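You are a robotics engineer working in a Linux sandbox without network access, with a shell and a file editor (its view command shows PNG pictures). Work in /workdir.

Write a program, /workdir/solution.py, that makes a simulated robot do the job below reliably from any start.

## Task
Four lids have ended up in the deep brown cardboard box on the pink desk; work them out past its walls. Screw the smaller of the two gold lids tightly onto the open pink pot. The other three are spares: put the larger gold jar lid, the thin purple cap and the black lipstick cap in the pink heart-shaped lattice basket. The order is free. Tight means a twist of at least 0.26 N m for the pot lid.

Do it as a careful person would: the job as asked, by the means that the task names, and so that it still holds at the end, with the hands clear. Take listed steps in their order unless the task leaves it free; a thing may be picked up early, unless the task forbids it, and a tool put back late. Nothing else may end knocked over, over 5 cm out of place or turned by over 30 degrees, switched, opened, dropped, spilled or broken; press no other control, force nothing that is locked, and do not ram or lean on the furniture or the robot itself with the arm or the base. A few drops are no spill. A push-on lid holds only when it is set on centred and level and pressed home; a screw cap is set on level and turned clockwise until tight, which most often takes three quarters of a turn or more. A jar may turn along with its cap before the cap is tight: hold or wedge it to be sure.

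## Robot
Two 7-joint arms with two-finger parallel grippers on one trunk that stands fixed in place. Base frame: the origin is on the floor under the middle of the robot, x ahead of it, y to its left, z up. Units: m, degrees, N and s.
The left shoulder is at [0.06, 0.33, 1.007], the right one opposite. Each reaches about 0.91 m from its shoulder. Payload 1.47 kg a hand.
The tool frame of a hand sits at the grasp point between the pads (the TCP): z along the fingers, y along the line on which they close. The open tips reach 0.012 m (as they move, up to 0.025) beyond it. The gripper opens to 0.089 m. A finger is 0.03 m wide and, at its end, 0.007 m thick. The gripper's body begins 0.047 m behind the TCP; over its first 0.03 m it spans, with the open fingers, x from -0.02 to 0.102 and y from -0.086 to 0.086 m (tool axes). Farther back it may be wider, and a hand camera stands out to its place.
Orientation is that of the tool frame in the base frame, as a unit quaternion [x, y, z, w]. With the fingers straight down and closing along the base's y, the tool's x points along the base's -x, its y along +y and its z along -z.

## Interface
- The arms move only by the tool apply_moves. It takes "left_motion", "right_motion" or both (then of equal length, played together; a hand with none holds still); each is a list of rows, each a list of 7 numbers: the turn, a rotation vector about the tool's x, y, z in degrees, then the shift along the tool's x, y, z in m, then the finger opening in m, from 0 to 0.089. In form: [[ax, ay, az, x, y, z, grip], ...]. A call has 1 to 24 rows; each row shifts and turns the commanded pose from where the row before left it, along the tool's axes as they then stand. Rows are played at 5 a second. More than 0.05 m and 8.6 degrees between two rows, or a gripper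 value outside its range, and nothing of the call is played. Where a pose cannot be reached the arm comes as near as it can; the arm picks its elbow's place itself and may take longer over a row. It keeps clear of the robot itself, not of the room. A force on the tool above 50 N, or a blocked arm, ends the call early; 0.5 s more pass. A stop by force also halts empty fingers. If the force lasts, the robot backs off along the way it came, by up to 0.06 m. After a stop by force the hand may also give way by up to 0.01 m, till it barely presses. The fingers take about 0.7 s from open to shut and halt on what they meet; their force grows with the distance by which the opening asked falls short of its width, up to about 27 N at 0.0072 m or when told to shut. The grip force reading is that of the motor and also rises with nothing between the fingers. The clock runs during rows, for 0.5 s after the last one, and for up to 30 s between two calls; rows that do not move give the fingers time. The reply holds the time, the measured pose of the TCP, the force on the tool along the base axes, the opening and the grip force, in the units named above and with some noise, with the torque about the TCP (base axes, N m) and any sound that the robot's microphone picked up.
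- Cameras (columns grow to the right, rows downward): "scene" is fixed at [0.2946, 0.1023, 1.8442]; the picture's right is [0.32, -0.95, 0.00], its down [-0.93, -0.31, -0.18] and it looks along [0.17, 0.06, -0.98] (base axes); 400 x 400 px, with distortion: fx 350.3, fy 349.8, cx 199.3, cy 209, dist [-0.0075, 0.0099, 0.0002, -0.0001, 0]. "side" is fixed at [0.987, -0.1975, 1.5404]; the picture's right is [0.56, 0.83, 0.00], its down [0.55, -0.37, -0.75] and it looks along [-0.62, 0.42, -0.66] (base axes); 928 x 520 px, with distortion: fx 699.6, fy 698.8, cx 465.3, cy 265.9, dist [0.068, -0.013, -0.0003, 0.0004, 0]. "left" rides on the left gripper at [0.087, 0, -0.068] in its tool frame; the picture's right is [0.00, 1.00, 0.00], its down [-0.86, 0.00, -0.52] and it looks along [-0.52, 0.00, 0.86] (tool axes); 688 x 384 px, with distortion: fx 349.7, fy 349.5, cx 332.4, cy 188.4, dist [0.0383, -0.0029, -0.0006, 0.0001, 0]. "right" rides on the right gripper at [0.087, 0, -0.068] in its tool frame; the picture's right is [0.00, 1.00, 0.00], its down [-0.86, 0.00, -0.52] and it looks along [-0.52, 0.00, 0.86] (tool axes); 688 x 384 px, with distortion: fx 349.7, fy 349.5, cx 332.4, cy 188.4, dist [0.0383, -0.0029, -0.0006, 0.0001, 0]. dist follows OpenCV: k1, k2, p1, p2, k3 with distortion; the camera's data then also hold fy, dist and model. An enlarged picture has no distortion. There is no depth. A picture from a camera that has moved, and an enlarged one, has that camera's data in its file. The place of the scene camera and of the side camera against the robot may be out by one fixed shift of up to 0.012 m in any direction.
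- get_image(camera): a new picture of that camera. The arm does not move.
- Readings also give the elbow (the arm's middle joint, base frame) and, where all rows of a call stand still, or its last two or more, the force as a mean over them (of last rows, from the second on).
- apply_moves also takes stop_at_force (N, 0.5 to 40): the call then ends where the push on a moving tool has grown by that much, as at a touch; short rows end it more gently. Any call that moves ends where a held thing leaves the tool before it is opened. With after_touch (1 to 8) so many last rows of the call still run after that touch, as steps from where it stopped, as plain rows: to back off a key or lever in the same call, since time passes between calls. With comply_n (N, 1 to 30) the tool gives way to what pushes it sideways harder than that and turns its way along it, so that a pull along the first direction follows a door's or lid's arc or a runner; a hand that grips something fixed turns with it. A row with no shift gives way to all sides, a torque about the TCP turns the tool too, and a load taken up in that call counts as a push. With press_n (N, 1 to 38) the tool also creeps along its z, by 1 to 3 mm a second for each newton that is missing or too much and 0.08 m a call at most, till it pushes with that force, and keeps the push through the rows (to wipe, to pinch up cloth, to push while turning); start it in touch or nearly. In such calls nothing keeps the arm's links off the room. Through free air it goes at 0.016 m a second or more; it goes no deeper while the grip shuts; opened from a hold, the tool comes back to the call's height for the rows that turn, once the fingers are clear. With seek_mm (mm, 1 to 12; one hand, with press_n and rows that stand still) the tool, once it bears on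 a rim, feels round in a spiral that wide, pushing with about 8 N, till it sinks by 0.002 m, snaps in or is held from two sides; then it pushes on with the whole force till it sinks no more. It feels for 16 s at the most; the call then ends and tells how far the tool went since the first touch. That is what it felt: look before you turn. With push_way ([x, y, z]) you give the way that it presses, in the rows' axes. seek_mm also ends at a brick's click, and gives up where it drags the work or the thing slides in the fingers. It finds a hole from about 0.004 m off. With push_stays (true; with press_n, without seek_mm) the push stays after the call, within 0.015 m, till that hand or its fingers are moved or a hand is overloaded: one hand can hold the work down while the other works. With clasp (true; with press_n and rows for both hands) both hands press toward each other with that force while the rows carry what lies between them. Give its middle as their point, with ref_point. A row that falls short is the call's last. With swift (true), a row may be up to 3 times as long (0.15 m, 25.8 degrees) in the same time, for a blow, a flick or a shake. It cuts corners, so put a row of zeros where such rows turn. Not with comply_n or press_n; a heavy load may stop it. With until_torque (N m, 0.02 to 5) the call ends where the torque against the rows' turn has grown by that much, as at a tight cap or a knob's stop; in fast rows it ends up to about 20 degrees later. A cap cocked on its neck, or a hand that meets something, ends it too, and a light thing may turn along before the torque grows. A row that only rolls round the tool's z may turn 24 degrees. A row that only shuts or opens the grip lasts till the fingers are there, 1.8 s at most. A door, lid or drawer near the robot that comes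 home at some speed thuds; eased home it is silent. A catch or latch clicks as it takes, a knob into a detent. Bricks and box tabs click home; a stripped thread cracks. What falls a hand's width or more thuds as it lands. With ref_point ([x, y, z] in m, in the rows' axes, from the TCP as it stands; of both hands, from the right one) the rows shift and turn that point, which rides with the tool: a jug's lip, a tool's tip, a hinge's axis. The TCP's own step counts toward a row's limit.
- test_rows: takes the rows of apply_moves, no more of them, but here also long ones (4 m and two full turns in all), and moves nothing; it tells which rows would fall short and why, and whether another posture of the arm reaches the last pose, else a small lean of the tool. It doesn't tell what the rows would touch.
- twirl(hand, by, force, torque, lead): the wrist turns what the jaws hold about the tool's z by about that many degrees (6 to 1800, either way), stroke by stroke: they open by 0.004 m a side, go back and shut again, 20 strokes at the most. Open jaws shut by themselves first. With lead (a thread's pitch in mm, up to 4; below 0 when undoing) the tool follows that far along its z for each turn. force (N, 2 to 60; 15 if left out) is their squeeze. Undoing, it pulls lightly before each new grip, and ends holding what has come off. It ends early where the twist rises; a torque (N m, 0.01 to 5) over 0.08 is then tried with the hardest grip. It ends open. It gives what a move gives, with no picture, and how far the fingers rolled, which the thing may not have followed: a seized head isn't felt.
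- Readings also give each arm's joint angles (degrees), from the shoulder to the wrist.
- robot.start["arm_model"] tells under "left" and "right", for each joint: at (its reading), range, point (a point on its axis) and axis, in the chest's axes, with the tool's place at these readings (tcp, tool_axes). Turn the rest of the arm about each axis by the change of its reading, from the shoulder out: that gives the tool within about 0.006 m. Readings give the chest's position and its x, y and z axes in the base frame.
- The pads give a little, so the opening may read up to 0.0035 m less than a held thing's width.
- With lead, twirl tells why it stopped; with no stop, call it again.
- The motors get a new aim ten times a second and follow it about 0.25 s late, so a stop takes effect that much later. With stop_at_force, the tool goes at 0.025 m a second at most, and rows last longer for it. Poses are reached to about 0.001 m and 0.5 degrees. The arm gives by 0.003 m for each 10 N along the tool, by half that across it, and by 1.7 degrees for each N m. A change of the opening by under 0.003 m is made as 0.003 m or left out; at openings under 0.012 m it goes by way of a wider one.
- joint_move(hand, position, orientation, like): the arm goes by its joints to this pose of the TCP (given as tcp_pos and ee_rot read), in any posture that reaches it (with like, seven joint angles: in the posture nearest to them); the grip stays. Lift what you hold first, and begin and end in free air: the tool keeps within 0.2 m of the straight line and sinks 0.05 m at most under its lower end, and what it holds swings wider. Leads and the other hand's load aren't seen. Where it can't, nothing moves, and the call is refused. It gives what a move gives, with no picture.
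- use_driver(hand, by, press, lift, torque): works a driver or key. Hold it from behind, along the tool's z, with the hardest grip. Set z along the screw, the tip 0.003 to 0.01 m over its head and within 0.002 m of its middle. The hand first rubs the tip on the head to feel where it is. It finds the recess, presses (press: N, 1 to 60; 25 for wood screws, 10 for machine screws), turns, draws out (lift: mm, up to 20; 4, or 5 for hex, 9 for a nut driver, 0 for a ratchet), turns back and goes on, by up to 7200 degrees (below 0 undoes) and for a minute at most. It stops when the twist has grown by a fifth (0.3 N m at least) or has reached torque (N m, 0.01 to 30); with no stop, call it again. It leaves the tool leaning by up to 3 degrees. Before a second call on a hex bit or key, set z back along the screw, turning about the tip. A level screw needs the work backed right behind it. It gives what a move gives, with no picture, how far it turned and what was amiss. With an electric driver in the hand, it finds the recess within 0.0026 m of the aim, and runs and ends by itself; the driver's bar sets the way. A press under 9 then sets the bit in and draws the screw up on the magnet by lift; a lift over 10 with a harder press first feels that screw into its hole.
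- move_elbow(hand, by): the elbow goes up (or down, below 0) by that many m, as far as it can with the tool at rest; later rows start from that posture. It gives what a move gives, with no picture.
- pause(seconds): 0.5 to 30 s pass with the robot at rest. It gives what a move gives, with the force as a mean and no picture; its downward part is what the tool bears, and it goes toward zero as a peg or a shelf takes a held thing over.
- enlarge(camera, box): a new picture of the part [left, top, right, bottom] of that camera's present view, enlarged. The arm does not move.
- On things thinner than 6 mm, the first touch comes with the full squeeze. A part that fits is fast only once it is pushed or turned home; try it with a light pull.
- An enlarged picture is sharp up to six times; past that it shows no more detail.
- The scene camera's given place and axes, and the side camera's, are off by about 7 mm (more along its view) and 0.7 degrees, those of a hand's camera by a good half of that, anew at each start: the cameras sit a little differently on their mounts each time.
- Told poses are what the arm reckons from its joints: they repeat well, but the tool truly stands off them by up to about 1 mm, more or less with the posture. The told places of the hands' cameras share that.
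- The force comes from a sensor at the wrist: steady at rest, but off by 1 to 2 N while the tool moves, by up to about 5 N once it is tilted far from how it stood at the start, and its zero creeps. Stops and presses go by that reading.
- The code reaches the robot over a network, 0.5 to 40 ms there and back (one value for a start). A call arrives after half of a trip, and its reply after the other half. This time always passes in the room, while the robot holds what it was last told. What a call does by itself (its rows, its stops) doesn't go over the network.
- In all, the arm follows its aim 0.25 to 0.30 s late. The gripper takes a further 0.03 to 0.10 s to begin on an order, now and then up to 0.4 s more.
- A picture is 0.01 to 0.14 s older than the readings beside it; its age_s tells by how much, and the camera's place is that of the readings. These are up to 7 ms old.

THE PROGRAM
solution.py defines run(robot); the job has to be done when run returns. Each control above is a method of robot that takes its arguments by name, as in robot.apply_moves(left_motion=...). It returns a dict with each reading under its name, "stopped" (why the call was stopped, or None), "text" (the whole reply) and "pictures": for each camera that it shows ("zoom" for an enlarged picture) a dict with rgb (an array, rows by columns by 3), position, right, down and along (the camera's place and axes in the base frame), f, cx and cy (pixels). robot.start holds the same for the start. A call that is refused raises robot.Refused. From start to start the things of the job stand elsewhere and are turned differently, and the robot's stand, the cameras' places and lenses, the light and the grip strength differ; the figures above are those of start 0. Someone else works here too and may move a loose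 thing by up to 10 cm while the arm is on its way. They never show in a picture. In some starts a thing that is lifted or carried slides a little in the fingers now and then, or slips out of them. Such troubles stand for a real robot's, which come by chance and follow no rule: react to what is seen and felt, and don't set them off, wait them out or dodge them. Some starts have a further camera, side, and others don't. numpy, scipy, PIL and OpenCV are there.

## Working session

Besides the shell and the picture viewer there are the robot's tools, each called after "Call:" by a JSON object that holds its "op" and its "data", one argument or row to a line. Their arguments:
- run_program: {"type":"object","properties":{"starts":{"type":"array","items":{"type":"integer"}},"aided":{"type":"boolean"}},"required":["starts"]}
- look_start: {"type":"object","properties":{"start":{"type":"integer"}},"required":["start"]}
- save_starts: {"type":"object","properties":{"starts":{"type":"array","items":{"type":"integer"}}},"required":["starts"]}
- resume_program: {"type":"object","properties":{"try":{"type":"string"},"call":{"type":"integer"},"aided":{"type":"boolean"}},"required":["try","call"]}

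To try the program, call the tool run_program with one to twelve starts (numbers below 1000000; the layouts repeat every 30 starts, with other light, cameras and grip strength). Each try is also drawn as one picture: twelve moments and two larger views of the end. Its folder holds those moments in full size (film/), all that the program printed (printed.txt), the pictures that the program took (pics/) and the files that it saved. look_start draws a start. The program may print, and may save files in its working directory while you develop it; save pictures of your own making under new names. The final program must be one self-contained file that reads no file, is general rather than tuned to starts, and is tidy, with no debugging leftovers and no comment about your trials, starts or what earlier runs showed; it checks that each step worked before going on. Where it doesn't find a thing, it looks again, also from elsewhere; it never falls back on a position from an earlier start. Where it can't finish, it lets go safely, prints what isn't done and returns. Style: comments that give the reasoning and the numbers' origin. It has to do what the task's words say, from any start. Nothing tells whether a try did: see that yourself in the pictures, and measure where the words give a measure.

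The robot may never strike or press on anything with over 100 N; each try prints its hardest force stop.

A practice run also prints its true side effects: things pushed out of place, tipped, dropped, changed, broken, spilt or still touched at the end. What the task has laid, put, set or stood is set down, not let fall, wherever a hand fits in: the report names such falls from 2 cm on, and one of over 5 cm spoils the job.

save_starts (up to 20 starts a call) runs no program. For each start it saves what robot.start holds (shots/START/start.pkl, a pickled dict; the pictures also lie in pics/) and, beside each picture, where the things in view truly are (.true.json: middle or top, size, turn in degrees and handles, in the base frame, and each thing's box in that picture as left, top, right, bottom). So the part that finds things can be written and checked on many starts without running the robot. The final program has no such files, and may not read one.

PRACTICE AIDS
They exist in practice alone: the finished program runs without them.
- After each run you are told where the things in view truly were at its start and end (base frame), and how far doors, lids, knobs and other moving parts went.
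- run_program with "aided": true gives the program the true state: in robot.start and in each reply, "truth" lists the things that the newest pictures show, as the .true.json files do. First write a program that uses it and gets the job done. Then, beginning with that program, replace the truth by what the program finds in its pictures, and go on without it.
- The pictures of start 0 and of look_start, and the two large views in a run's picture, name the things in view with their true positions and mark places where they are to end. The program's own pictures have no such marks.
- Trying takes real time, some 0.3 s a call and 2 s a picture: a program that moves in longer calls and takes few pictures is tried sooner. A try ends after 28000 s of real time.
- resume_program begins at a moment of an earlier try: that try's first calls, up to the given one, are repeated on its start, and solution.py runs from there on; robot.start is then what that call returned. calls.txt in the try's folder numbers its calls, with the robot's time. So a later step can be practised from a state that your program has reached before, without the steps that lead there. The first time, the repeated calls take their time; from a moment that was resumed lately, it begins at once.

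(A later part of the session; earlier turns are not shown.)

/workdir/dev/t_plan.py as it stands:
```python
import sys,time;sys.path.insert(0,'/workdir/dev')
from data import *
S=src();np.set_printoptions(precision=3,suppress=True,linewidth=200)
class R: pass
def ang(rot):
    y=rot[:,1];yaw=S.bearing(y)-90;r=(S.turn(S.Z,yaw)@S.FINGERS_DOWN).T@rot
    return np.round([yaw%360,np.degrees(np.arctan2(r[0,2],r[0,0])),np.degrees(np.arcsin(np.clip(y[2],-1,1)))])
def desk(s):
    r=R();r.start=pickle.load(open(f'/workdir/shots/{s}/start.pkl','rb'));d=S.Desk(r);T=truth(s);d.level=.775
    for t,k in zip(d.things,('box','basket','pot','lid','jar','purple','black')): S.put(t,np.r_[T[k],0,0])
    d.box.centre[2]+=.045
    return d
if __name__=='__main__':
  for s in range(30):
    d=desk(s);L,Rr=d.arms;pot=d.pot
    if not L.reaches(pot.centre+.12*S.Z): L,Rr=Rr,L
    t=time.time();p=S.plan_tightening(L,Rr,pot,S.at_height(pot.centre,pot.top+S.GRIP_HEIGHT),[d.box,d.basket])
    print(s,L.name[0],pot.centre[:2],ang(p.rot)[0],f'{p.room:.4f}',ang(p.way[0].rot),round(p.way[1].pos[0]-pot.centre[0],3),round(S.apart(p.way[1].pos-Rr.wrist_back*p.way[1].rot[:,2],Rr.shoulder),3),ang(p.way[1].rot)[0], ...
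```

```bash
cd /workdir; cat dev/src/00_head.py dev/src/10_geometry.py dev/src/15_shapes.py dev/src/40_arm.py; cat dev/ed.py dev/data.py dev/sm.sh
```

```text
"""Take four lids out of a cardboard box: one is screwed onto its pot, three go into a basket."""

import contextlib
import copy
import functools
import itertools
from dataclasses import dataclass

import cv2
import numpy as np
from scipy import ndimage
from scipy.optimize import least_squares
from scipy.spatial.distance import cdist
from scipy.spatial.transform import Rotation
# ---------------------------------------------------------------------------- geometry

X, Y, Z = np.eye(3)
FINGERS_DOWN = np.diag([-1.0, 1.0, -1.0])


def turn(axis, degrees):
    """The rotation about an axis; like most functions here it also works on whole arrays of values."""
    return Rotation.from_rotvec(np.asarray(degrees, float)[..., None] * axis, degrees=True).as_matrix()


def rotate(rot, v):
    return (rot @ v[..., None])[..., 0]


def unit(v):
    return v / np.linalg.norm(v, axis=-1, keepdims=True)


def bearing(v):
    return np.degrees(np.arctan2(v[..., 1], v[..., 0]))


def heading(degrees):
    return turn(Z, degrees)[..., 0]


def wrap(degrees):
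    return (degrees + 180.0) % 360.0 - 180.0


def at_height(point, z):
    return np.array([point[0], point[1], z])


def apart(a, b):
    """Level distance between two points."""
    return np.hypot(a[..., 0] - b[..., 0], a[..., 1] - b[..., 1])


def hand_rotation(yaw, lean=0.0, roll=0.0):
    """At yaw 0 the hand's camera is on the robot's side; a lean above 0 raises the camera's side."""
    return turn(Z, yaw) @ FINGERS_DOWN @ turn(Y, lean) @ turn(X, roll)


def angle_between(rot_a, rot_b):
    return np.degrees(np.arccos(np.clip(((rot_a * rot_b).sum((-2, -1)) - 1) / 2, -1, 1)))


def swing_between(rot_a, rot_b):
    """The shortest turn that brings one tool z onto the other, as a rotation vector."""
    axis = np.cross(rot_a[:, 2], rot_b[:, 2])
    return unit(axis + 1e-12) * np.arctan2(np.linalg.norm(axis), rot_a[:, 2] @ rot_b[:, 2])


def spin_between(rot_a, rot_b):
    """The turn round the tool's z that is left over after that swing, in degrees."""
    return bearing(rot_a.T @ Rotation.from_rotvec(-swing_between(rot_a, rot_b)).apply(rot_b[:, 0]))


def line(a, b, step):
    a, b = np.asarray(a, float), np.asarray(b, float)
    return np.linspace(a, b, int(np.linalg.norm(b - a) / step) + 2)


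def level_grid(middle, reach, step):
    offsets = np.arange(-round(reach / step), round(reach / step) + 1) * step
    return middle + np.stack(np.meshgrid(offsets, offsets, [0.0]), -1).reshape(-1, 3)
# ---------------------------------------------------------------------------- the things and the hand


def outside(a, b):
    """Signed distance from a corner, given the signed distances from its two faces."""
    return np.hypot(np.maximum(a, 0), np.maximum(b, 0)) + np.minimum(np.maximum(a, b), 0)


class Thing:
    """Something of known shape. `centre` and `axes` (z along it) say where it was last seen, if at all.
    Each kind has gap(points): the distance of each point from it, below zero inside it."""

    centre = axes = None

    def local(self, points):
        return (points - self.centre) @ self.axes


class Cylinder(Thing):
    """A lid, a cap or the pot. `corners` trace the outline by which it is found in a picture."""

    def __init__(self, name, colour, width, length, coloured_width=None):
        self.name, self.colour, self.width, self.radius, self.length = name, colour, width, width / 2, length
        self.corners = (coloured_width or width) / 2 * heading(np.arange(0, 360, 15))
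        self.flat = length < self.radius
        self.upturned = None  # whether a lid lies hollow side up, once that has been felt

    @property
    def lying(self):
        return abs(self.axes[2, 2]) < 0.5

    @property
    def low(self):
        return self.flat or self.lying

    @property
    def top(self):
        return self.centre[2] + (self.surface() @ self.axes[2]).max()

    def surface(self):
        """Points on both rims and half way between them, in its own axes."""
        rim = self.radius * unit(self.corners)
        return np.vstack([rim + share * self.length * Z for share in (-0.5, 0, 0.5)])

    def gap(self, points):
        local = self.local(points)
        return outside(np.hypot(local[..., 0], local[..., 1]) - self.radius, np.abs(local[..., 2]) - self.length / 2)


class Container(Thing):
    FLOOR = 0.004

    def inset(self, points):
        """How far each point lies inside the walls, seen from above."""
        return -outside(*np.moveaxis(np.abs(self.local(points)[..., :2]) - self.INNER, -1, 0))


class Box(Container):
    """The cardboard box: 0.18 x 0.24 x 0.09 m outside, of 4 mm card; `centre` is half way up."""

    name, colour, length = "box", "brown", 0.09
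    INNER, WALL = np.array([0.086, 0.116]), 0.004
    corners = np.array([[1, 1, 0], [-1, 1, 0], [-1, -1, 0], [1, -1, 0]]) * [0.09, 0.12, 0]

    @property
    def top(self):
        return self.centre[2] + self.length / 2

    def rim(self):
        ends = self.centre + (np.sign(self.corners) * [*self.INNER, 0] + self.length / 2 * Z) @ self.axes.T
        return np.vstack([line(a, b, 0.02) for a, b in zip(ends, np.roll(ends, 1, axis=0))])

    def gap(self, points):
        return outside(np.abs(self.inset(points) + self.WALL / 2) - self.WALL / 2, points[..., 2] - self.top)


class Basket(Container):
    """The lattice basket, long along its own y; `centre` is the middle of its foot. Its end walls are
    low, and its long walls rise from their height in half an ellipse with a solid rim."""

    name = "basket"
    INNER, WALL = np.array([0.042, 0.0725]), 0.007
    OUTER = np.array([0.049, 0.077])
    END_HEIGHT = 0.075
    ARCH_RISE = 0.056

    @property
    def top(self):
        return self.centre[2] + self.END_HEIGHT + self.ARCH_RISE

    def gap(self, points):
        x, y, z = np.moveaxis(self.local(points), -1, 0)
        x, y, rise = np.abs(x), np.abs(y), np.maximum(z - self.END_HEIGHT, 0)
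        past_arch = (np.hypot(y / self.OUTER[1], rise / self.ARCH_RISE) - 1) * self.ARCH_RISE
        long_walls = outside(np.maximum(self.INNER[0] - x, x - self.OUTER[0]), past_arch)
        end_walls = outside(np.maximum(self.INNER[1] - y, y - self.OUTER[1]),
                            np.maximum(x - self.OUTER[0], z - self.END_HEIGHT))
        return np.minimum(long_walls, end_walls)

    def edges(self):
        """Points on the edges of its rims and of its floor, and the way each edge runs there."""
        angle = np.radians(np.linspace(15, 165, 21))
        arch = np.c_[0 * angle, self.OUTER[1] * np.cos(angle), self.END_HEIGHT + self.ARCH_RISE * np.sin(angle)]
        curves = []
        for x, y in (self.INNER, self.OUTER, -self.INNER, -self.OUTER):
            curves += [arch + [x, 0, 0], line([-0.036, y, self.END_HEIGHT], [0.036, y, self.END_HEIGHT], 0.008)]
        for x, y in (self.INNER + 0.001, -self.INNER - 0.001):
            curves += [line([x, -0.06, self.FLOOR], [x, 0.06, self.FLOOR], 0.008),
                       line([-0.036, y, self.FLOOR], [0.036, y, self.FLOOR], 0.008)]
        return np.vstack(curves), unit(np.vstack([np.gradient(curve, axis=0) for curve in curves]))

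    def lattice(self):
        """Points spread over its four walls."""
        return np.array([[x, y, z] for x in (-0.045, 0.045) for y in (-0.05, -0.017, 0.017, 0.05) for z in (0.02, 0.06, 0.1)]
                        + [[x, y, z] for x in (-0.02, 0.02) for y in (-0.075, 0.075) for z in (0.02, 0.055)])


class Walls:
    """A container as an obstacle to work at a place: all that lies beyond its walls from there counts as solid."""

    def __init__(self, container, place):
        self.container, self.top, self.inside = container, container.top, container.inset(place) > 0

    def gap(self, points):
        inset = self.container.inset(points)
        return outside(inset if self.inside else -inset - self.container.WALL, points[..., 2] - self.top)


FULL_OPENING = 0.089


def linkage(opening):
    """The fingers ride on 55 mm links hinged 35 mm beside the tool's axis, 91 mm behind the TCP.
    Gives the links' angle and the tool z of the fingertips, which reach further as they shut."""
    angle = np.arccos((opening / 2 - 0.009) / 0.055)
    return angle, 0.055 * np.sin(angle) - 0.030


def slab(outline, half, across):
    """Points on an outline of (sideways, z) corners, drawn out by +-half along tool axis `across`."""
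    edge = np.vstack([line(a, b, 0.006)[:-1] for a, b in zip(outline, outline[1:] + outline[:1])])
    return np.vstack([np.insert(edge, across, offset, axis=1) for offset in line(-half, half, 0.009)])


@functools.cache
def finger_shape(opening):
    """The finger on the tool's +y side with its link, as measured in the hand's own pictures."""
    angle, tip = linkage(opening)
    pad = opening / 2
    joint = (0.041 + 0.055 * np.cos(angle), tip - 0.058)
    knuckle = (0.035 + 0.056 * np.cos(angle - 0.445), 0.056 * np.sin(angle - 0.445) - 0.091)
    finger = [(pad, tip), (pad + 0.007, tip), (pad + 0.007, tip - 0.009), (pad + 0.0135, tip - 0.009),
              (pad + 0.016, tip - 0.045), joint, (pad, tip - 0.045)]
    return np.vstack([slab(finger, 0.016, 0), slab([joint, knuckle, (0.04, -0.094)], 0.007, 0)])


@functools.cache
def hand_shape(opening):
    """Points on the whole hand in tool axes: fingers, body, camera, its stalk and the plug opposite."""
    finger = finger_shape(opening)
    body = [(-0.023, -0.047), (0.023, -0.047), (0.0375, -0.15), (-0.0375, -0.15)]
    camera = [(0.080, -0.078), (0.104, -0.064), (0.115, -0.085), (0.092, -0.098)]
    stalk = [(0.035, -0.115), (0.085, -0.086)]
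    plug = [(-0.03, -0.081), (-0.059, -0.081), (-0.059, -0.118)]
    return np.vstack([finger, finger * [1, -1, 1], slab(body, 0.052, 1), slab(camera, 0.013, 1),
                      slab(stalk, 0.005, 1), slab(plug, 0.02, 1)])
# ---------------------------------------------------------------------------- one arm

MAX_ROWS = 24
TOUCH = 3.0  # N: just over the 1 to 2 N by which the force reading is off while the tool moves
# The hand camera in the tool frame: its place, and its right, down and viewing axes as columns.
CAMERA_PLACE = np.array([0.087, 0.0, -0.068])
CAMERA_AXES = np.array([[0.0, -0.856, -0.517], [1.0, 0.0, 0.0], [0.0, -0.517, 0.856]])


class Setback(Exception):
    """A step did not work out. The hands are made safe, and it is tried again from a new look."""


class Impasse(Setback):
    """Trying again would not help."""


@dataclass
class Hold:
    """A thing in the fingers, with its centre and its axes in the tool frame."""

    thing: Cylinder
    offset: np.ndarray
    axes: np.ndarray
    width: float
    origin: tuple = None  # the tool pose at which it was taken

    def shape(self):
        return self.offset + self.thing.surface() @ self.axes.T


def blend(start, goal, spin, step, step_degrees):
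    """Poses along a straight line. The tool's z swings over directly, which keeps the wrist within reach,
    while the hand spins round it by `spin`, which may be the long way."""
    (pos_a, rot_a), (pos_b, rot_b) = start, goal
    swing = swing_between(rot_a, rot_b)
    angle = np.hypot(spin, np.degrees(np.linalg.norm(swing)))
    count = int(max(np.linalg.norm(pos_b - pos_a) / step, angle / step_degrees)) + 1
    return [(pos_a + s * (pos_b - pos_a), Rotation.from_rotvec(s * swing).as_matrix() @ rot_a @ turn(Z, s * spin))
            for s in np.arange(1, count + 1) / count]


class Arm:
    def __init__(self, robot, readings, name):
        self.robot, self.readings, self.name = robot, readings, name
        model = robot.start["arm_model"][name]
        joints, along = np.array(model["point"]), np.array(model["tool_axes"][2])
        self.shoulder = joints[0] + robot.start["chest position"]
        self.span = np.linalg.norm(joints[3] - joints[0]) + np.linalg.norm(joints[5] - joints[3])
        self.wrist_back = (model["tcp"] - joints[5]) @ along
        self.wrist_aside = np.linalg.norm(np.cross(model["tcp"] - joints[5], along))
        self.roll_sign = np.sign(model["axis"][6] @ along)
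        self.grip = FULL_OPENING
        self.hold = None
        self.mount, self.cast = np.zeros(6), None  # its camera's errors of place and of colour
        self.failed = []  # tool poses that proved blocked or out of reach

    def read(self, what):
        return np.array(self.readings[f"{self.name}_{what}"])

    @property
    def pos(self):
        return self.read("tcp_pos")

    @property
    def rot(self):
        return Rotation.from_quat(self.read("ee_rot")).as_matrix()

    def stretch(self, pos, rot):
        """By how much a tool pose takes the arm nearer than 2 cm to its full length."""
        along = rot[..., 2]
        wrist = pos - self.wrist_back * along - self.shoulder
        needed = np.hypot(np.linalg.norm(np.cross(wrist, along), axis=-1) - self.wrist_aside, (wrist * along).sum(-1))
        return np.maximum(needed - self.span + 0.02, 0)

    def reaches(self, point):
        """Whether the upright hand can take something there."""
        return self.stretch(point + 0.02 * Z, FINGERS_DOWN) < 0.015

    def above(self, pos, rot, height):
        """The place at this height over a tool pose, drawn in toward the shoulder if it is out of reach."""
        high = at_height(pos, max(height, pos[2]))
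        return high - 1.2 * self.stretch(high, rot) * heading(bearing(high - self.shoulder))

    def strain(self, pos, rot):
        """What speaks against a tool pose: a stretched arm, a last joint near its end, a like pose that has failed."""
        stretch, roll = self.stretch(pos, rot), self.roll(pos, rot)
        strain = (25 * stretch**2 + 10 * np.maximum(stretch - 0.012, 0)
                  + 0.00002 * np.maximum(np.abs(roll) - 110, 0) + 0.0002 * np.maximum(roll - 180, 0))
        for old_pos, old_rot in self.failed:
            strain = strain + 0.01 * (apart(pos, old_pos) < 0.02) * np.maximum(1 - angle_between(rot, old_rot) / 30, 0)
        return strain

    def rows(self, poses):
        rows = []
        for (pos_a, rot_a), (pos_b, rot_b) in zip([(self.pos, self.rot)] + poses, poses):
            spin = Rotation.from_matrix(rot_a.T @ rot_b).as_rotvec(degrees=True)
            rows.append([*spin.tolist(), *(rot_a.T @ (pos_b - pos_a)).tolist(), float(self.grip)])
        return rows

    def still(self, count):
        return [[0.0] * 6 + [float(self.grip)]] * count

    def play(self, rows, **options):
        """Tells whether a stop that was asked for ended the rows; any other stop is a setback."""
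        for first in range(0, len(rows), MAX_ROWS):
            self.readings.update(self.robot.apply_moves(**{self.name + "_motion": rows[first:first + MAX_ROWS]}, **options))
            self.check_hold()
            if "asked" in (self.readings["stopped"] or ""):
                return True
            if self.readings["stopped"]:
                raise Setback(self.readings["stopped"])
        return False

    def grips(self, width):
        """The pads give by up to 3.5 mm."""
        return -0.005 < self.read("gripper_width") - width < 0.003

    def check_hold(self):
        if self.hold:
            thing = self.hold.thing
            thing.centre = self.pos + self.rot @ self.hold.offset
            if not self.grips(self.hold.width):
                self.hold = thing.upturned = None
                raise Setback(f"the {thing.name} slipped out of the fingers")

        self.grip, self.hold = opening, None
        self.play(self.still(3))

    def glide(self, pos, rot=None, step=0.03, **options):
        """A short straight move."""
        rot = self.rot if rot is None else rot
        poses = blend((self.pos, self.rot), (pos, rot), spin_between(self.rot, rot), step, 8.0)
        return self.play(self.rows(poses) + self.still(2), **options)

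    def roll(self, pos, rot):
        """About what the last joint reads at a pose: 0 with the camera on the hand's far side."""
        return 25 + wrap(self.roll_sign * (bearing(pos - self.shoulder) - bearing(rot[..., 1]) - 90) - 25)

    def legs(self, stops):
        """(start, goal, spin) for each stop. Past 150 degrees either way the arm spares its last joint by
        swinging the elbow: inward at the upper end, outward and into the room at the lower one. So each
        turn goes the way round that keeps the joint between -155 and 205 degrees."""
        start, joint = (self.pos, self.rot), self.read("joint angles")[6]
        legs, roll = [], joint + wrap(self.roll(*start) - joint)
        for goal in stops:
            spin, new_roll = spin_between(start[1], goal[1]), self.roll(*goal)
            sweep = wrap(bearing(goal[0] - self.shoulder) - bearing(start[0] - self.shoulder))
            if abs(spin) > 1:
                spin += 360 * round((self.roll_sign * (new_roll - roll) - sweep - spin) / 360)
            legs.append((start, goal, spin))
            start, roll = goal, roll + self.roll_sign * (sweep + spin)
        return legs

    def raise_elbow(self):
        self.readings.update(self.robot.move_elbow(hand=self.name, by=0.15))

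    def travel(self, pos, rot, height, then=()):
        """Go up to `height`, over and down to a pose, if the arm can also go on from there to the poses `then`.
        Tells whether it could."""
        elbow = self.read("elbow") - self.shoulder
        outward = elbow @ heading(bearing(self.pos - self.shoulder) + 90) * np.sign(self.shoulder[1])
        if outward > 0.1 or elbow[2] < 0.05:  # turns of the hand let the elbow drift
            self.raise_elbow()
        stops = [(self.above(self.pos, self.rot, height), self.rot)] if self.pos[2] < height - 0.003 else []
        stops += [(self.above(pos, rot, height), rot)] * bool(pos[2] < height - 0.003) + [(pos, rot)]
        legs = self.legs(stops + list(then))
        trial = self.rows([pose for leg in legs for pose in blend(*leg, 1.0, 60.0)])
        if self.robot.test_rows(**{self.name + "_motion": trial}).get(self.name + " hand would fall short"):
            return False
        self.play(self.rows([pose for leg in legs[:len(stops)] for pose in blend(*leg, 0.04, 8.0)]) + self.still(1))
        return np.linalg.norm(self.pos - pos) < 0.006

    def park(self):
        """High in front of its own shoulder, where it is out of the other arm's way and off the desk."""
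        place = self.shoulder + [0.28, 0.0, 0.19]
        if np.linalg.norm(self.pos - place) > 0.01:
            self.travel(place, hand_rotation(180), self.shoulder[2])

    def look(self):
        """A picture without the parts that the fingers and what they hold cover."""
        picture = Picture(self.robot.get_image(camera=self.name)["pictures"][self.name], self.cast).correct(self.mount)
        finger = finger_shape(round(float(self.read("gripper_width")), 3))
        for shape in [finger, finger * [1, -1, 1]] + ([self.hold.shape()] if self.hold else []):
            picture.hide(self.pos + shape @ self.rot.T)
        return picture

    def view(self, target, distance, height, side=0.0, slant=0.0):
        """A picture with the target in its middle, or None if that is out of reach. The camera rides on the
        hand's far side, which leans the wrist toward the robot; for a far target it leans further.
        A load hides the picture's lower half, so then the target is put in the middle of the upper one."""
        out = bearing(target - self.shoulder)
        for back in (0, 10, 20, 30, 40):
            axes = turn(heading(out - 90), back) @ turn(Z, out + side) @ turn(Y, slant) @ np.c_[-Y, -X, -Z]
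            rot = Rotation.from_matrix(axes @ turn(X, -14 * bool(self.hold)) @ CAMERA_AXES.T).as_matrix()
            pos = target - distance * axes[:, 2] - rot @ CAMERA_PLACE
            pos[2] = max(pos[2], height - 0.02)
            if self.strain(pos, rot) < 0.015 and self.travel(pos, rot, height):
                return self.look()
        return None
def ed(name,*pairs):
    import glob
    p=glob.glob(f'/workdir/dev/src/{name}*')[0] if name[0].isdigit() else name;s=open(p).read()
    for a,b in zip(pairs[::2],pairs[1::2]):
        if isinstance(a,tuple):
            i=s.index(a[0]);j=s.index(a[1],i) if a[1] else len(s);s=s[:i]+b+s[j:]
        else:
            assert s.count(a)==1,(s.count(a),a);s=s.replace(a,b)
    open(p,'w').write(s)
import glob,json,cv2,numpy as np,pickle,os,sys,types
def src(*names):
    m=types.ModuleType('s');sys.modules['s']=m
    txt='\n'.join(open(f).read() for f in sorted(glob.glob('/workdir/dev/src/*.py')) if not names or any(n in f for n in names))
    open('/tmp/built.py','w').write(txt)
    exec(compile(txt,'/tmp/built.py','exec'),m.__dict__);return m
def pic(f):
    c=json.load(open(f[:-4]+'.json'));c['rgb']=cv2.imread(f)[:,:,::-1].copy();return c
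RUNS=sorted(glob.glob('/workdir/runs/01[45]_start*'),key=lambda d:int(d.split('start')[-1]))
def views(d,cam): return [pic(f) for f in sorted(glob.glob(f'{d}/pics/*_{cam}.png')) if not os.path.basename(f).startswith('000')]
def truth(s):
    T={}
    for f in glob.glob(f'/workdir/shots/{s%30}/pics/*.true.json'):
        for t in json.load(open(f))['things']: T[t['name']]=np.array(t.get('centre',t.get('top')))
    box=T['marker cap']-[-.045,.06,0];box[2]=.775
    o=lambda x,y,z:box+[x,y,z]
    return dict(box=box,basket=o(.093,.367,0),jar=o(.025,.05,.011),lid=o(.03,-.06,.011),black=o(-.035,0,.025),purple=o(-.045,.06,.0335),pot=T['rose balm pot'])
def plane(p,o,u,v,n,m,res):
    a,b=np.meshgrid((np.arange(n)-n/2)*res,(np.arange(m)-m/2)*res)
    uv=p.pixels(np.array(o)+a[...,None]*np.array(u)+b[...,None]*np.array(v)).astype(np.float32)
    im=cv2.remap(p.rgb[:,:,::-1].copy(),uv[...,0],uv[...,1],cv2.INTER_CUBIC)
    k=int(round(.01/res))
    for i in range(n//2%k,n,k):
        for j in range(m//2%k,m,k): im[j-1:j+1,i-1:i+1]=(0,255,0)
    cv2.drawMarker(im,(n//2,m//2),(255,0,0),0,15)
    return im
def calibrated(S,d,cam):
    E=pickle.load(open('/workdir/dev/E.pkl','rb'));out=[]
    for v in views(d,cam):
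        p=S.Picture(v);place,axes=p.told;rot=axes@S.CAMERA_AXES.T;pos=place-rot@S.CAMERA_PLACE
        p.correct(E[d,cam])
        for side in(1,-1): p.hide(pos+(S.finger_shape(.089)*[1,side,1])@rot.T)
        out.append(p)
    return out
def looks(S,d):
    """(meta, Picture) for each look of a run folder"""
    from pm import files
    F=files(d);out=[]
    with open(d+'/looks.pkl','rb') as f:
        while True:
            try: m=pickle.load(f)
            except EOFError: break
            out.append(m);m['file']=F.get(m['n']);m['dir']=d
    return out
def picture(S,m,hide_held=None):
    p=S.Picture(pic(m['file']),m['cast']).correct(m['mount']);f=S.finger_shape(round(m['width'],3))
    for sh in(f,f*[1,-1,1]): p.hide(m['pos']+sh@m['rot'].T)
    if m['hold'] and (not m['at_held'] if hide_held is None else hide_held):
        p.hide(m['pos']+S.Hold(things(S)[m['hold'][0]],*m['hold'][1:3],0).shape()@m['rot'].T)
    return p
def things(S):
    return {t.name:t for t in [S.Cylinder("pot","white",.06,.044,.047),S.Cylinder("pot lid","gold",.061,.014),S.Cylinder("jar lid","gold",.082,.014),S.Cylinder("lipstick cap","black",.022,.042),S.Cylinder("purple cap","purple",.016,.059),S.Box(),S.Basket()]}
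NAMES={'pot':'rose balm pot','purple cap':'marker cap','basket':'lattice basket','box':'open mailing box'}
def true(m,name):
    t=m['truth'].get(NAMES.get(name,name));return None if t is None else np.array(t.get('centre',t.get('top')))
#!/bin/bash
# sm.sh RUN : summary of a run
for d in /workdir/runs/$1_start*; do echo "== $d"; grep -h "TWIST\|^!!\|^cpu\|sound\|heard\|DROP\|Traceback" $d/log.txt | sed -e 's/ p\[.*STOP/ STOP/' | cut -c1-170; done
```

```bash
cd /workdir; cat dev/debug_tail.py; cat dev/x.py; cat dev/t_see.py; ls runs | tail -20; grep -h "see box" runs/024_start3/log.txt | head -40
```

```text
# ======== development logging only
import time as _time, traceback as _tb, pickle as _pickle
np.set_printoptions(suppress=True, linewidth=220, precision=4)
_LOG = []; _TRUTH = {}; _STATE = {}
_NAMES = {'pot': 'rose balm pot', 'purple cap': 'marker cap', 'basket': 'lattice basket', 'box': 'open mailing box'}
def _log(*a):
    with open('log.txt', 'a') as f: f.write(' '.join(map(str, a)) + '\n')
def _ang(rot):
    y = rot[:, 1]; yaw = bearing(y) - 90; r = (turn(Z, yaw) @ FINGERS_DOWN).T @ rot
    return np.round([yaw % 360, np.degrees(np.arctan2(r[0, 2], r[0, 0])), np.degrees(np.arcsin(np.clip(y[2], -1, 1)))])
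def _true(thing):
    t = _TRUTH.get(_NAMES.get(thing.name, thing.name))
    return None if t is None else (np.array(t.get('centre', t.get('top'))), t.get('tilt'), t.get('yaw'))
class _Proxy:
    def __init__(s, r): s._r = r; s.start = r.start; s.Refused = r.Refused; s.n = 0
    def __getattr__(s, name):
        f = getattr(s._r, name)
        def call(**k):
            s.n += 1
            try: r = f(**k)
            except s.Refused as e: _log(f'  #{s.n} {name} REFUSED {e}'); raise
            if name == 'get_image':
                _TRUTH.clear(); _TRUTH.update({t['name']: t for t in r.get('truth', [])}); _log(f'  #{s.n} image', k['camera'])
            elif name == 'test_rows':
                for h in ('left', 'right'):
                    if r.get(h + ' hand would fall short'): _log(f'  #{s.n} test {h}', str(r[h + ' hand would fall short'])[:160])
            else:
                h = k.get('hand') or ('left' if 'left_motion' in k else 'right')
                o = {a: (np.round(b, 2) if a == 'push_way' else b) for a, b in k.items() if 'motion' not in a and a != 'hand'}
                snd = [l for l in r['text'].split('\n') if 'sound' in l or 'heard' in l]
                held = ''
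                for a in _STATE['job'].desk.arms:
                    t = a.hold and {t['name']: t for t in r.get('truth', [])}.get(_NAMES.get(a.hold.thing.name, a.hold.thing.name))
                    if t and a.name == h:
                        rot = Rotation.from_quat(r[h + '_ee_rot']).as_matrix()
                        held = f"H{np.round(((np.array(t['centre']) - r[h + '_tcp_pos']) @ rot - a.hold.offset) * 1000, 1)}/{t['tilt']}/{np.degrees(np.arccos(min(1, abs((rot @ a.hold.axes)[2, 2])))):.0f}"
                _log(f"  #{s.n} t{r['time']} {name[:5]} {h[0]} n{len(k.get(h + '_motion', []))} {o or ''} p{r[h + '_tcp_pos']} a{_ang(Rotation.from_quat(r[h + '_ee_rot']).as_matrix())} F{r[h + '_wrist_force']} T{r[h + '_wrist_torque']} w{r[h + '_gripper_width']} g{r[h + '_gripper_force']} J7 {r[h + '_joint angles'][6]} e{np.round(r[h + '_elbow'], 2)}", held, ('STOP ' + r['stopped'][:130]) if r['stopped'] else '', snd or '')
            return r
        return call
def _wrap(owner, name, after):
    f = owner[name] if isinstance(owner, dict) else getattr(owner, name)
    def g(*a, **k):
        if after is None: _log('>', name, *[getattr(x, 'name', '') for x in a]); return f(*a, **k)
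        r = f(*a, **k); after(r, *a, **k); return r
    if isinstance(owner, dict): owner[name] = g
    else: setattr(owner, name, g)
def _spot(r, pictures, thing, *a):
    pose, score = r; t = _true(thing)
    _log('   see', thing.name, None if pose is None else np.round(pose, 4), f'score {score:.2f}', '' if t is None or pose is None else f'ERR {np.round((pose[:3] - t[0]) * 1000, 1)} tilt {t[1]} yaw {t[2]}')
for _n in ('spot_cylinder', 'spot_again', 'spot_basket', 'spot_box'): _wrap(globals(), _n, _spot)
def _plan(name):
    def after(r, *a, **k):
        for p in (r if isinstance(r, tuple) else [r]):
            if isinstance(p, Plan): _log('   ', name, p.pos, _ang(p.rot), f'room {p.room:.4f} w{p.width}', [(q.pos, _ang(q.rot)) for q in p.way] if isinstance(p.way, list) else p.way)
            elif p is not None and np.ndim(p) == 1: _log('   ', name, p)
    return after
for _n in [n for n in list(globals()) if n.startswith('plan_')]: _wrap(globals(), _n, _plan(_n))
_wrap(globals(), 'mounting_error', lambda r, *a: _log('   mount', r))
_wrap(Desk, 'felt', lambda r, s, t, c: _log(f'   level {c:+.4f} -> {s.level:.4f}'))
_wrap(Job, 'twist', lambda r, *a: _log(f'   TWIST {r:.3f}'))
_wrap(Desk, 'survey', lambda r, s: _log(f'   level {s.level:.4f}', s.box.centre))
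for _n in [n for n, f in vars(Job).items() if callable(f) and n not in ('__init__', 'go', 'withdraw', 'attempt', 'feel_down')]: _wrap(Job, _n, None)
_wrap(Desk, 'locate', None)
_init = Job.__init__
def _job_init(s, robot): _init(s, robot); _STATE['job'] = s; _STATE['robot'] = robot
Job.__init__ = _job_init
def _dump(r, arm, at_held=False):
    d = _STATE['job'].desk; h = arm.hold
    with open('looks.pkl', 'ab') as f:
        _pickle.dump(dict(n=_STATE['robot'].n, arm=arm.name, pos=arm.pos, rot=arm.rot, width=float(arm.read('gripper_width')), mount=arm.mount, cast=arm.cast,
                          at_held=at_held, hold=h and (h.thing.name, h.offset, h.axes, h.width), truth=dict(_TRUTH), level=d.level, lid_on_pot=d.lid_on_pot,
                          things={t.name: (t.centre, t.axes) for t in d.things}), f)
_wrap(Arm, 'look', _dump)
_print = print
def print(*a):
    import sys
    _print(*[str(x)[:150] for x in a]); _log('!!', *a)
    if sys.exc_info()[0] and not issubclass(sys.exc_info()[0], Setback): _log(_tb.format_exc()); _print(_tb.format_exc()[-400:])
_run = run
def run(robot):
    p = _Proxy(robot); t0 = _time.process_time()
    try: _run(p)
    except Exception: _log(_tb.format_exc()); _print(_tb.format_exc()[-700:])
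    _log('cpu', round(_time.process_time() - t0))
_full = _run
def _run(robot):
    key = min(_MODES, key=lambda k: np.linalg.norm(np.array(k) - robot.start['left_tcp_pos']))
    mode = _MODES[key] if np.linalg.norm(np.array(key) - robot.start['left_tcp_pos']) < .003 else 'full'
    _log('mode', mode)
    global TRIES
    if mode.startswith('drop'):
        TRIES = 6
        rng = np.random.default_rng(int(robot.start['left_tcp_pos'][0] * 1e4) + int(mode[8:] or 0))
        budget = dict(zip(('jar lid', 'lipstick cap', 'purple cap', 'pot lid'), map(int, mode[4:8])))
        play, go = Arm.play, Job.go
        def dropping(arm, rows, **options):
            if _STATE.get('going') and arm.hold and len(rows) > 6 and budget[arm.hold.thing.name] > 0:
                budget[arm.hold.thing.name] -= 1
                k = int((len(rows) - 3) * (rng.uniform(0, .4) if rng.random() < .7 else rng.uniform(.4, .85)))
                _log('> DROP', arm.hold.thing.name, k, len(rows)); w = min(arm.hold.width + .008, .089)
                rows = rows[:k] + [r[:6] + [w] for r in rows[k:k + 2]] + [[0] * 6 + [w]] * 2 + arm.still(5)
                rows = rows
                for first in range(0, len(rows), 24): arm.readings.update(arm.robot.apply_moves(**{arm.name + '_motion': rows[first:first + 24]}))
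                return arm.check_hold()
            return play(arm, rows, **options)
        def going(job, *a, **k):
            _STATE['going'] = True
            try: return go(job, *a, **k)
            finally: _STATE['going'] = False
        Arm.play, Job.go = dropping, going
        Job.run_down = Job.tighten = lambda *a: None
        return _full(robot)
    if mode == 'full': return _full(robot)
    job = Job(robot); desk = job.desk
    job.begin()
    put(desk.basket, np.r_[desk.box.centre[:2] + [.093, .367], desk.level, 0, 0])
    if mode == 'off':
        hover = job.hover
        def trial(arm, thing, planner):
            plan = hover(arm, thing, planner)
            if thing is desk.pot:
                thing.centre = thing.centre + [.004, .003, 0]; arm.hold.offset = arm.hold.offset + [0, 0, -.005]
            return plan
        job.hover = trial
    if mode.startswith('tilt'):
        hover2 = job.hover
        def trial2(arm, thing, planner):
            plan = hover2(arm, thing, planner)
            if thing is desk.pot and not _STATE.get('tilted'):
                _STATE['tilted'] = True; plan.rot = plan.rot @ turn(Y, float(mode[4:]))
            return plan
        job.hover = trial2
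    job.attempt('pot', job.close_pot)
import sys,time;sys.path.insert(0,'/workdir/dev')
from t_plan import *
from multiprocessing import Pool
def ring(p,t,pose):
    h=S.heading(np.arange(0,360,15));ax=S.pose_axes(pose)[:,2]*[1,1,0]
    pts=pose[:3]+h*(t.radius+.008)+np.sign(h@ax)[:,None]*ax*(t.length/2-t.radius/2)
    u=p.sample('desk',p.pixels(pts));return (u<.08).sum()/max(np.isfinite(u).sum(),1)
def one(dd):
    s=int(dd.split('start')[-1]);L=looks(S,dd);d=desk(s%30);later={m['arm']:m for m in L};out=[];E=[]
    first=[m for m in L if not np.any(m['mount'])];rest=[m for m in L if np.any(m['mount']) and m['file']]
    views=[picture(S,dict(m,mount=later[m['arm']]['mount'],cast=later[m['arm']]['cast'])) for m in first]
    d.box.centre,d.box.axes=rest[0]['things']['box'];d.level=rest[0]['level']
    for t in d.things[1:]: t.centre=t.axes=None
    t0=time.process_time();d.top=S.DeskTop(views,d.box);T=truth(s);line=f'{dd[-11:]} survey'
    for t,k in zip((d.jar_lid,d.pot_lid,*d.caps,d.pot),('jar','lid','purple','black','pot')):
        pose,score=S.best_of([d.spot(p,t,d.box.centre,.4 if t is d.pot else .12) for p in views]);S.put(t,pose)
        line+=f' {k} {score:.2f} {np.linalg.norm(pose[:3]-T[k])*1e3:.0f}'
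    out.append(line+f' cpu {time.process_time()-t0:.0f}')
    for m in rest:
        p=picture(S,m);d.level=m['level'];d.lid_on_pot=m['lid_on_pot']
        for t in d.things: t.centre,t.axes=m['things'][t.name]
        mid=p.on_level([p.middle],d.level)[0]
        for t in (d.jar_lid,d.pot_lid,*d.caps):
            if m['hold'] and m['hold'][0]==t.name: continue
            keep=t.axes;t.axes=None;pose,score=d.spot(p,t,mid,.3);t.axes=keep;c=true(m,t.name)
            if score>.5 and (c is None or np.linalg.norm(pose[:3]-c)>.005): out.append(f"   #{m['n']} {t.name} {score:.2f} {pose} true {c} err {99 if c is None else np.linalg.norm(pose[:3]-c)*1e3:.0f} slope {np.degrees(np.arctan2(S.apart(p.place,pose),p.place[2]-pose[2])):.0f}")
            elif score>.5 and not t.flat: E.append((t.name,S.apart(pose,c)*1e3,score))
    for n in('lipstick cap','purple cap'): out.append(f"{n} err {np.percentile([e[1] for e in E if e[0]==n],[50,90,100])} score {np.percentile([e[2] for e in E if e[0]==n],[0,10,50])}")
    return '\n'.join(out)
if __name__=='__main__':
    D=[d for a in sys.argv[1:] for d in sorted(glob.glob('/workdir/runs/'+a))]
    with Pool(2) as P: print('\n'.join(P.map(one,D,1)))
020_start5
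020_start9
021_start0
021_start1
021_start10
021_start20
021_start25
021_start9
022_start10
022_start13
022_start3
022_start7
023_start0
023_start4
023_start6
023_start8
024_start10
024_start13
024_start20
024_start3
   see box [0.517 0.012 0.82  0.    0.   ] score 0.49 
   see box [0.5184 0.0192 0.818  0.     0.    ] score 0.88 ERR [-1.6 -0.8 -2. ] tilt 0 yaw -90.0
   see box [ 0.5184  0.0196  0.8193 -0.125   0.    ] score 0.87 ERR [-1.6 -0.4 -0.7] tilt 0 yaw -90.0
   see box [ 0.5184  0.02    0.8191 -0.125   0.    ] score 0.90 ERR [-1.6  0.  -0.9] tilt 0 yaw -90.0
   see box [ 0.5184  0.0195  0.8191 -0.125   0.    ] score 0.86 ERR [-1.6 -0.5 -0.9] tilt 0 yaw -90.0
   see box [ 0.5185  0.0194  0.8192 -0.0625  0.    ] score 0.84 ERR [-1.5 -0.6 -0.8] tilt 0 yaw -90.0
   see box [ 0.5186  0.019   0.8192 -0.25    0.    ] score 0.49 ERR [-1.4 -1.  -0.8] tilt 0 yaw -90.0
   see box [ 0.5186  0.0188  0.8192 -0.125   0.    ] score 0.51 ERR [-1.4 -1.3 -0.8] tilt 0 yaw -90.0
   see box [ 0.5187  0.0191  0.8192 -0.25    0.    ] score 0.88 ERR [-1.3 -0.9 -0.8] tilt 0 yaw -90.0
   see box [0.5191 0.0188 0.8192 0.125  0.    ] score 0.55 ERR [-0.9 -1.3 -0.8] tilt 0 yaw -90.0
   see box [ 0.5176  0.019   0.8192 -0.25    0.    ] score 0.87 ERR [-2.4 -1.  -0.8] tilt 0 yaw -90.0
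   see box [ 0.5185 -0.0037  0.8192 -0.125   0.    ] score 0.48 ERR [ -1.5 -23.8  -0.8] tilt 0 yaw -90.0
   see box [ 0.5187  0.0195  0.8192 -0.375   0.    ] score 0.63 ERR [-1.3 -0.5 -0.8] tilt 0 yaw -90.0
   see box [ 0.5187  0.019   0.8192 -0.0625  0.    ] score 0.71 ERR [-1.3 -1.  -0.8] tilt 0 yaw -90.0
   see box [ 0.518   0.019   0.8192 -0.125   0.    ] score 0.84 ERR [-2.  -1.  -0.8] tilt 0 yaw -90.0
   see box [ 0.5177  0.0191  0.8192 -0.25    0.    ] score 0.86 ERR [-2.3 -0.9 -0.8] tilt 0 yaw -90.0
   see box [ 0.4916 -0.0104  0.8192 89.9375  0.    ] score 0.60 ERR [-28.4 -30.4  -0.8] tilt 0 yaw -90.0
   see box [ 0.4877 -0.0095  0.8192 89.875   0.    ] score 0.52 ERR [-32.3 -29.5  -0.8] tilt 0 yaw -90.0
   see box [ 0.5191  0.0185  0.8192 -0.3125  0.    ] score 0.86 ERR [-0.9 -1.5 -0.8] tilt 0 yaw -90.0
   see box [ 0.5182  0.0192  0.8192 -0.0625  0.    ] score 0.88 ERR [-1.8 -0.8 -0.8] tilt 0 yaw -90.0
   see box [ 0.5215  0.0191  0.8193 -0.125   0.    ] score 0.91 ERR [ 1.5 -0.9 -0.7] tilt 0 yaw -90.0
   see box [ 0.5212  0.0189  0.8203 -0.1875  0.    ] score 0.89 ERR [ 1.2 -1.1  0.3] tilt 0 yaw -90.0
```

```bash
cd /workdir; cat dev/src/20_picture.py | sed -n 1,167p
```

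```text
# ---------------------------------------------------------------------------- pictures

DESK_PINK = (0.52, 0.10)  # log(red/green) and log(blue/green) of the desk in neutral light


class Picture:
    """A camera picture that maps between pixels and the base frame."""

    def __init__(self, data, cast=None):
        self.rgb = np.ascontiguousarray(data["rgb"], np.uint8)
        self.cast = colour_cast(self.rgb) if cast is None else cast
        self.focal = np.array([data["f"], data.get("fy", data["f"])])
        self.middle = np.array([data["cx"], data["cy"]])
        self.lens = np.array(data.get("dist", np.zeros(5)), float)
        self.told = (np.array(data["position"], float),
                     Rotation.from_matrix(np.array([data["right"], data["down"], data["along"]]).T).as_matrix())
        self.place, self.axes = self.told
        self.hidden = np.zeros(self.rgb.shape[:2], np.uint8)
        self.maps = {}

    def correct(self, error):
        """Apply a mounting error: a shift (m) and a turn (rad), both in the camera's own axes."""
        place, axes = self.told
        self.place, self.axes = place + axes @ error[:3], axes @ Rotation.from_rotvec(error[3:]).as_matrix()
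        return self

    def covered_by(self, points):
        """The pixels that a convex body covers."""
        hull = cv2.convexHull(self.pixels(points).round().astype(np.int32))
        return cv2.fillConvexPoly(np.zeros(self.hidden.shape, np.uint8), hull, 1)

    def hide(self, points):
        """Leave out what a finger or a load covers, and 7 pixels round it."""
        ahead = points[(points - self.place) @ self.axes[:, 2] > 0.03]
        self.hidden |= cv2.dilate(self.covered_by(ahead), disc(15))

    def split(self, rim):
        """Two copies: one that shows only what is seen through an opening, one that shows only the rest."""
        through, rest, opening = copy.copy(self), copy.copy(self), self.covered_by(rim)
        through.hidden, through.maps = self.hidden | (1 - opening), {}
        rest.hidden, rest.maps = self.hidden | opening, {}
        return through, rest

    def pixels(self, points):
        local = (points - self.place) @ self.axes
        # Far outside the picture the lens formula folds back, so such points are held at its border.
        x, y = np.moveaxis(np.clip(local[..., :2] / np.maximum(local[..., 2:], 1e-3), -1.5, 1.5), -1, 0)
        k1, k2, p1, p2, k3 = self.lens
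        r2 = x * x + y * y
        radial = 1 + r2 * (k1 + r2 * (k2 + r2 * k3))
        return np.stack([x * radial + 2 * p1 * x * y + p2 * (r2 + 2 * x * x),
                         y * radial + 2 * p2 * x * y + p1 * (r2 + 2 * y * y)], -1) * self.focal + self.middle

    def own_rays(self, pixels):
        matrix = np.array([[self.focal[0], 0, self.middle[0]], [0, self.focal[1], self.middle[1]], [0, 0, 1]])
        flat = cv2.undistortPoints(np.asarray(pixels, float).reshape(-1, 1, 2), matrix, self.lens)[:, 0]
        return unit(np.c_[flat, np.ones(len(flat))])

    def on_level(self, pixels, z):
        rays = self.own_rays(pixels) @ self.axes.T
        return self.place + rays * ((z - self.place[2]) / rays[:, 2:])

    def size_of(self, length, point):
        return length * self.focal[0] / max((point - self.place) @ self.axes[:, 2], 0.05)

    def sample(self, kind, pixels):
        """The map of this kind at these pixels; NaN where the picture shows nothing."""
        if kind not in self.maps:
            self.maps[kind] = np.where(self.hidden, np.nan, colour_map(self.rgb, self.cast, kind)).astype(np.float32)
        return ndimage.map_coordinates(self.maps[kind], [pixels[..., 1], pixels[..., 0]], order=1, cval=np.nan)


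def disc(size):
    return cv2.getStructuringElement(cv2.MORPH_ELLIPSE, (size, size))


def log_colours(rgb, blur=0.8, offset=6.0):
    """The logarithms of red/green, of blue/green and of green. The two ratios hardly change in a shadow;
    the blur and the offset keep the grain of dark pixels down."""
    red, green, blue = np.moveaxis(np.log(cv2.GaussianBlur(rgb.astype(np.float32), (0, 0), blur) + offset), -1, 0)
    return red - green, blue - green, green


def colour_cast(rgb):
    """What the light and the camera add to the two ratios, judged by the desk's pink."""
    reddish, bluish, _ = log_colours(rgb)
    desk = (reddish > 0.3) & (reddish + bluish > 0.3) & (rgb[..., 0] > 70) & (rgb.max(-1) < 240)
    return np.median([reddish[desk], bluish[desk]], axis=1) - DESK_PINK if desk.mean() > 0.02 else np.zeros(2)


def colour_map(rgb, cast, kind):
    """How unlike the named colour each pixel is; the numbers are each paint's ratios in neutral light."""
    dark = kind in ("black", "hueless")
    reddish, bluish, green = log_colours(rgb, 1.2, 1.5) if dark else log_colours(rgb)
    reddish, bluish = reddish - cast[0], bluish - cast[1]
    if dark:
        hue = np.hypot(np.maximum(np.abs(reddish - 0.2) - 0.15, 0), bluish - 0.03)
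        shade = cv2.morphologyEx(green, cv2.MORPH_OPEN, disc(9))  # without the narrow highlight along a glossy cap
        if kind == "black":
            return np.minimum(hue, 0.6) + np.maximum(shade - np.log(10), 0) / 2
        return cv2.dilate(hue + np.maximum(shade - np.log(70), 0) / 2, disc(5))  # without the seams between two colours
    if kind == "gold":  # a highlight washes the yellow out, but no card is that bright
        glare = np.clip((cv2.GaussianBlur(rgb, (0, 0), 0.8).min(-1) - 235.0) / 15, 0, 1)
        return bluish + 1.0 - 1.2 * np.clip(green - np.log(170), 0, np.maximum(-bluish, 0) * 2) - 0.5 * glare
    if kind == "brown":
        return np.hypot(reddish - 0.22, np.maximum(bluish + 0.4, 0))
    if kind == "purple":  # both ratios grow on its shaded side
        return np.hypot(np.maximum(np.abs(reddish - 0.45 * bluish) - 0.1, 0), np.minimum(bluish - 0.5, 0))
    if kind == "white":
        return np.hypot(np.hypot(reddish - 0.03, bluish + 0.08), 0.5 * np.minimum(green - np.log(130), 0))
    if kind == "desk":  # glare fades its pink toward white; no shadow on it is as dark as its image in black gloss
        least = 0.35 * np.clip((np.log(200) - green) / 0.5, 0, 1)
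        off_hue = np.hypot(np.minimum(reddish - least, 0), np.maximum(np.abs(bluish - reddish / 5) - 0.08, 0))
        return off_hue + np.maximum(np.log(30) - green, 0)
    if kind == "pink":
        return np.hypot(np.minimum(reddish - 0.3, 0), np.minimum(bluish + 0.08, 0))
    return np.exp(green) if kind == "green" else green


def shared_features(pictures, middle):
    """Match features between each two pictures. All are first redrawn as the level through `middle`
    would look from straight above, so that one feature has the same look and nearly the same place in all."""
    step = 0.001
    plan = level_grid(middle, 0.36, step).reshape(-1, 721, 3)
    sift = cv2.SIFT_create(contrastThreshold=0.015)
    features = []
    for picture in pictures:
        view = picture.sample("green", picture.pixels(plan))
        clear = cv2.erode(np.isfinite(view).astype(np.uint8), np.ones((13, 13)))
        keys = sift.detect(np.nan_to_num(view).clip(0, 255).astype(np.uint8), clear)
        keys = [cv2.KeyPoint(*pt, size, 0, 0, octave) for pt, size, octave in {(k.pt, k.size, k.octave) for k in keys}]
        keys, looks = sift.compute(np.nan_to_num(view).clip(0, 255).astype(np.uint8), keys)
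        if len(keys) > 10:
            # OpenCV's SIFT reports its points a quarter of a pixel too far right and down.
            places = plan[0, 0] + np.array([[k.pt[0] - 0.25, k.pt[1] - 0.25, 0] for k in keys]) * step
            features.append((picture, places, picture.own_rays(picture.pixels(places)), looks))
    pairs = []
    for (a, places_a, rays_a, looks_a), (b, places_b, rays_b, looks_b) in itertools.combinations(features, 2):
        unlike = cdist(looks_a, looks_b) + 1000 * (cdist(places_a, places_b) > 0.08)
        best, second = np.sort(unlike, axis=1)[:, :2].T
        good = (best < 0.8 * second) & (best < 280)
        pairs.append((a, b, rays_a[good], rays_b[unlike.argmin(1)[good]]))
    return pairs


def mounting_error(pictures, middle):
    """How a hand camera truly sits on its mount, from the rule that the rays to one feature must meet."""
    pairs = shared_features([picture.correct(np.zeros(6)) for picture in pictures], middle)
    # The unknowns count in units of their told spread: first the mount's, then each arm pose's.
    spread = np.repeat([[0.003, 0.005]] + [[0.0004, 0.0007]] * len(pictures), 3, axis=1)

    def misses(unknowns):
        errors = unknowns.reshape(-1, 6) * spread
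        for picture, own in zip(pictures, errors[1:]):
            picture.correct(errors[0] + own)
        found = [np.zeros(0)]
        for a, b, rays_a, rays_b in pairs:
            base = unit(b.place - a.place)
            across_a, across_b = np.cross(base, rays_a @ a.axes.T), np.cross(base, rays_b @ b.axes.T)
            found.append(a.focal[0] * np.cross(across_a, across_b) @ base / np.sqrt((across_a**2 + across_b**2).sum(1)))
        return np.concatenate(found)

    unknowns = np.zeros(spread.size)
    for scale in (8.0, 4.0, 2.0, 1.0, 0.7, 0.5, 0.5):  # pixels; false matches lose their weight step by step
        weight = 1 / (1 + (misses(unknowns) / scale) ** 2) / min(scale, 1.0)
        unknowns = least_squares(lambda u: np.r_[weight * misses(u), u], unknowns, method="lm").x
    return unknowns[:6] * spread[0]
```

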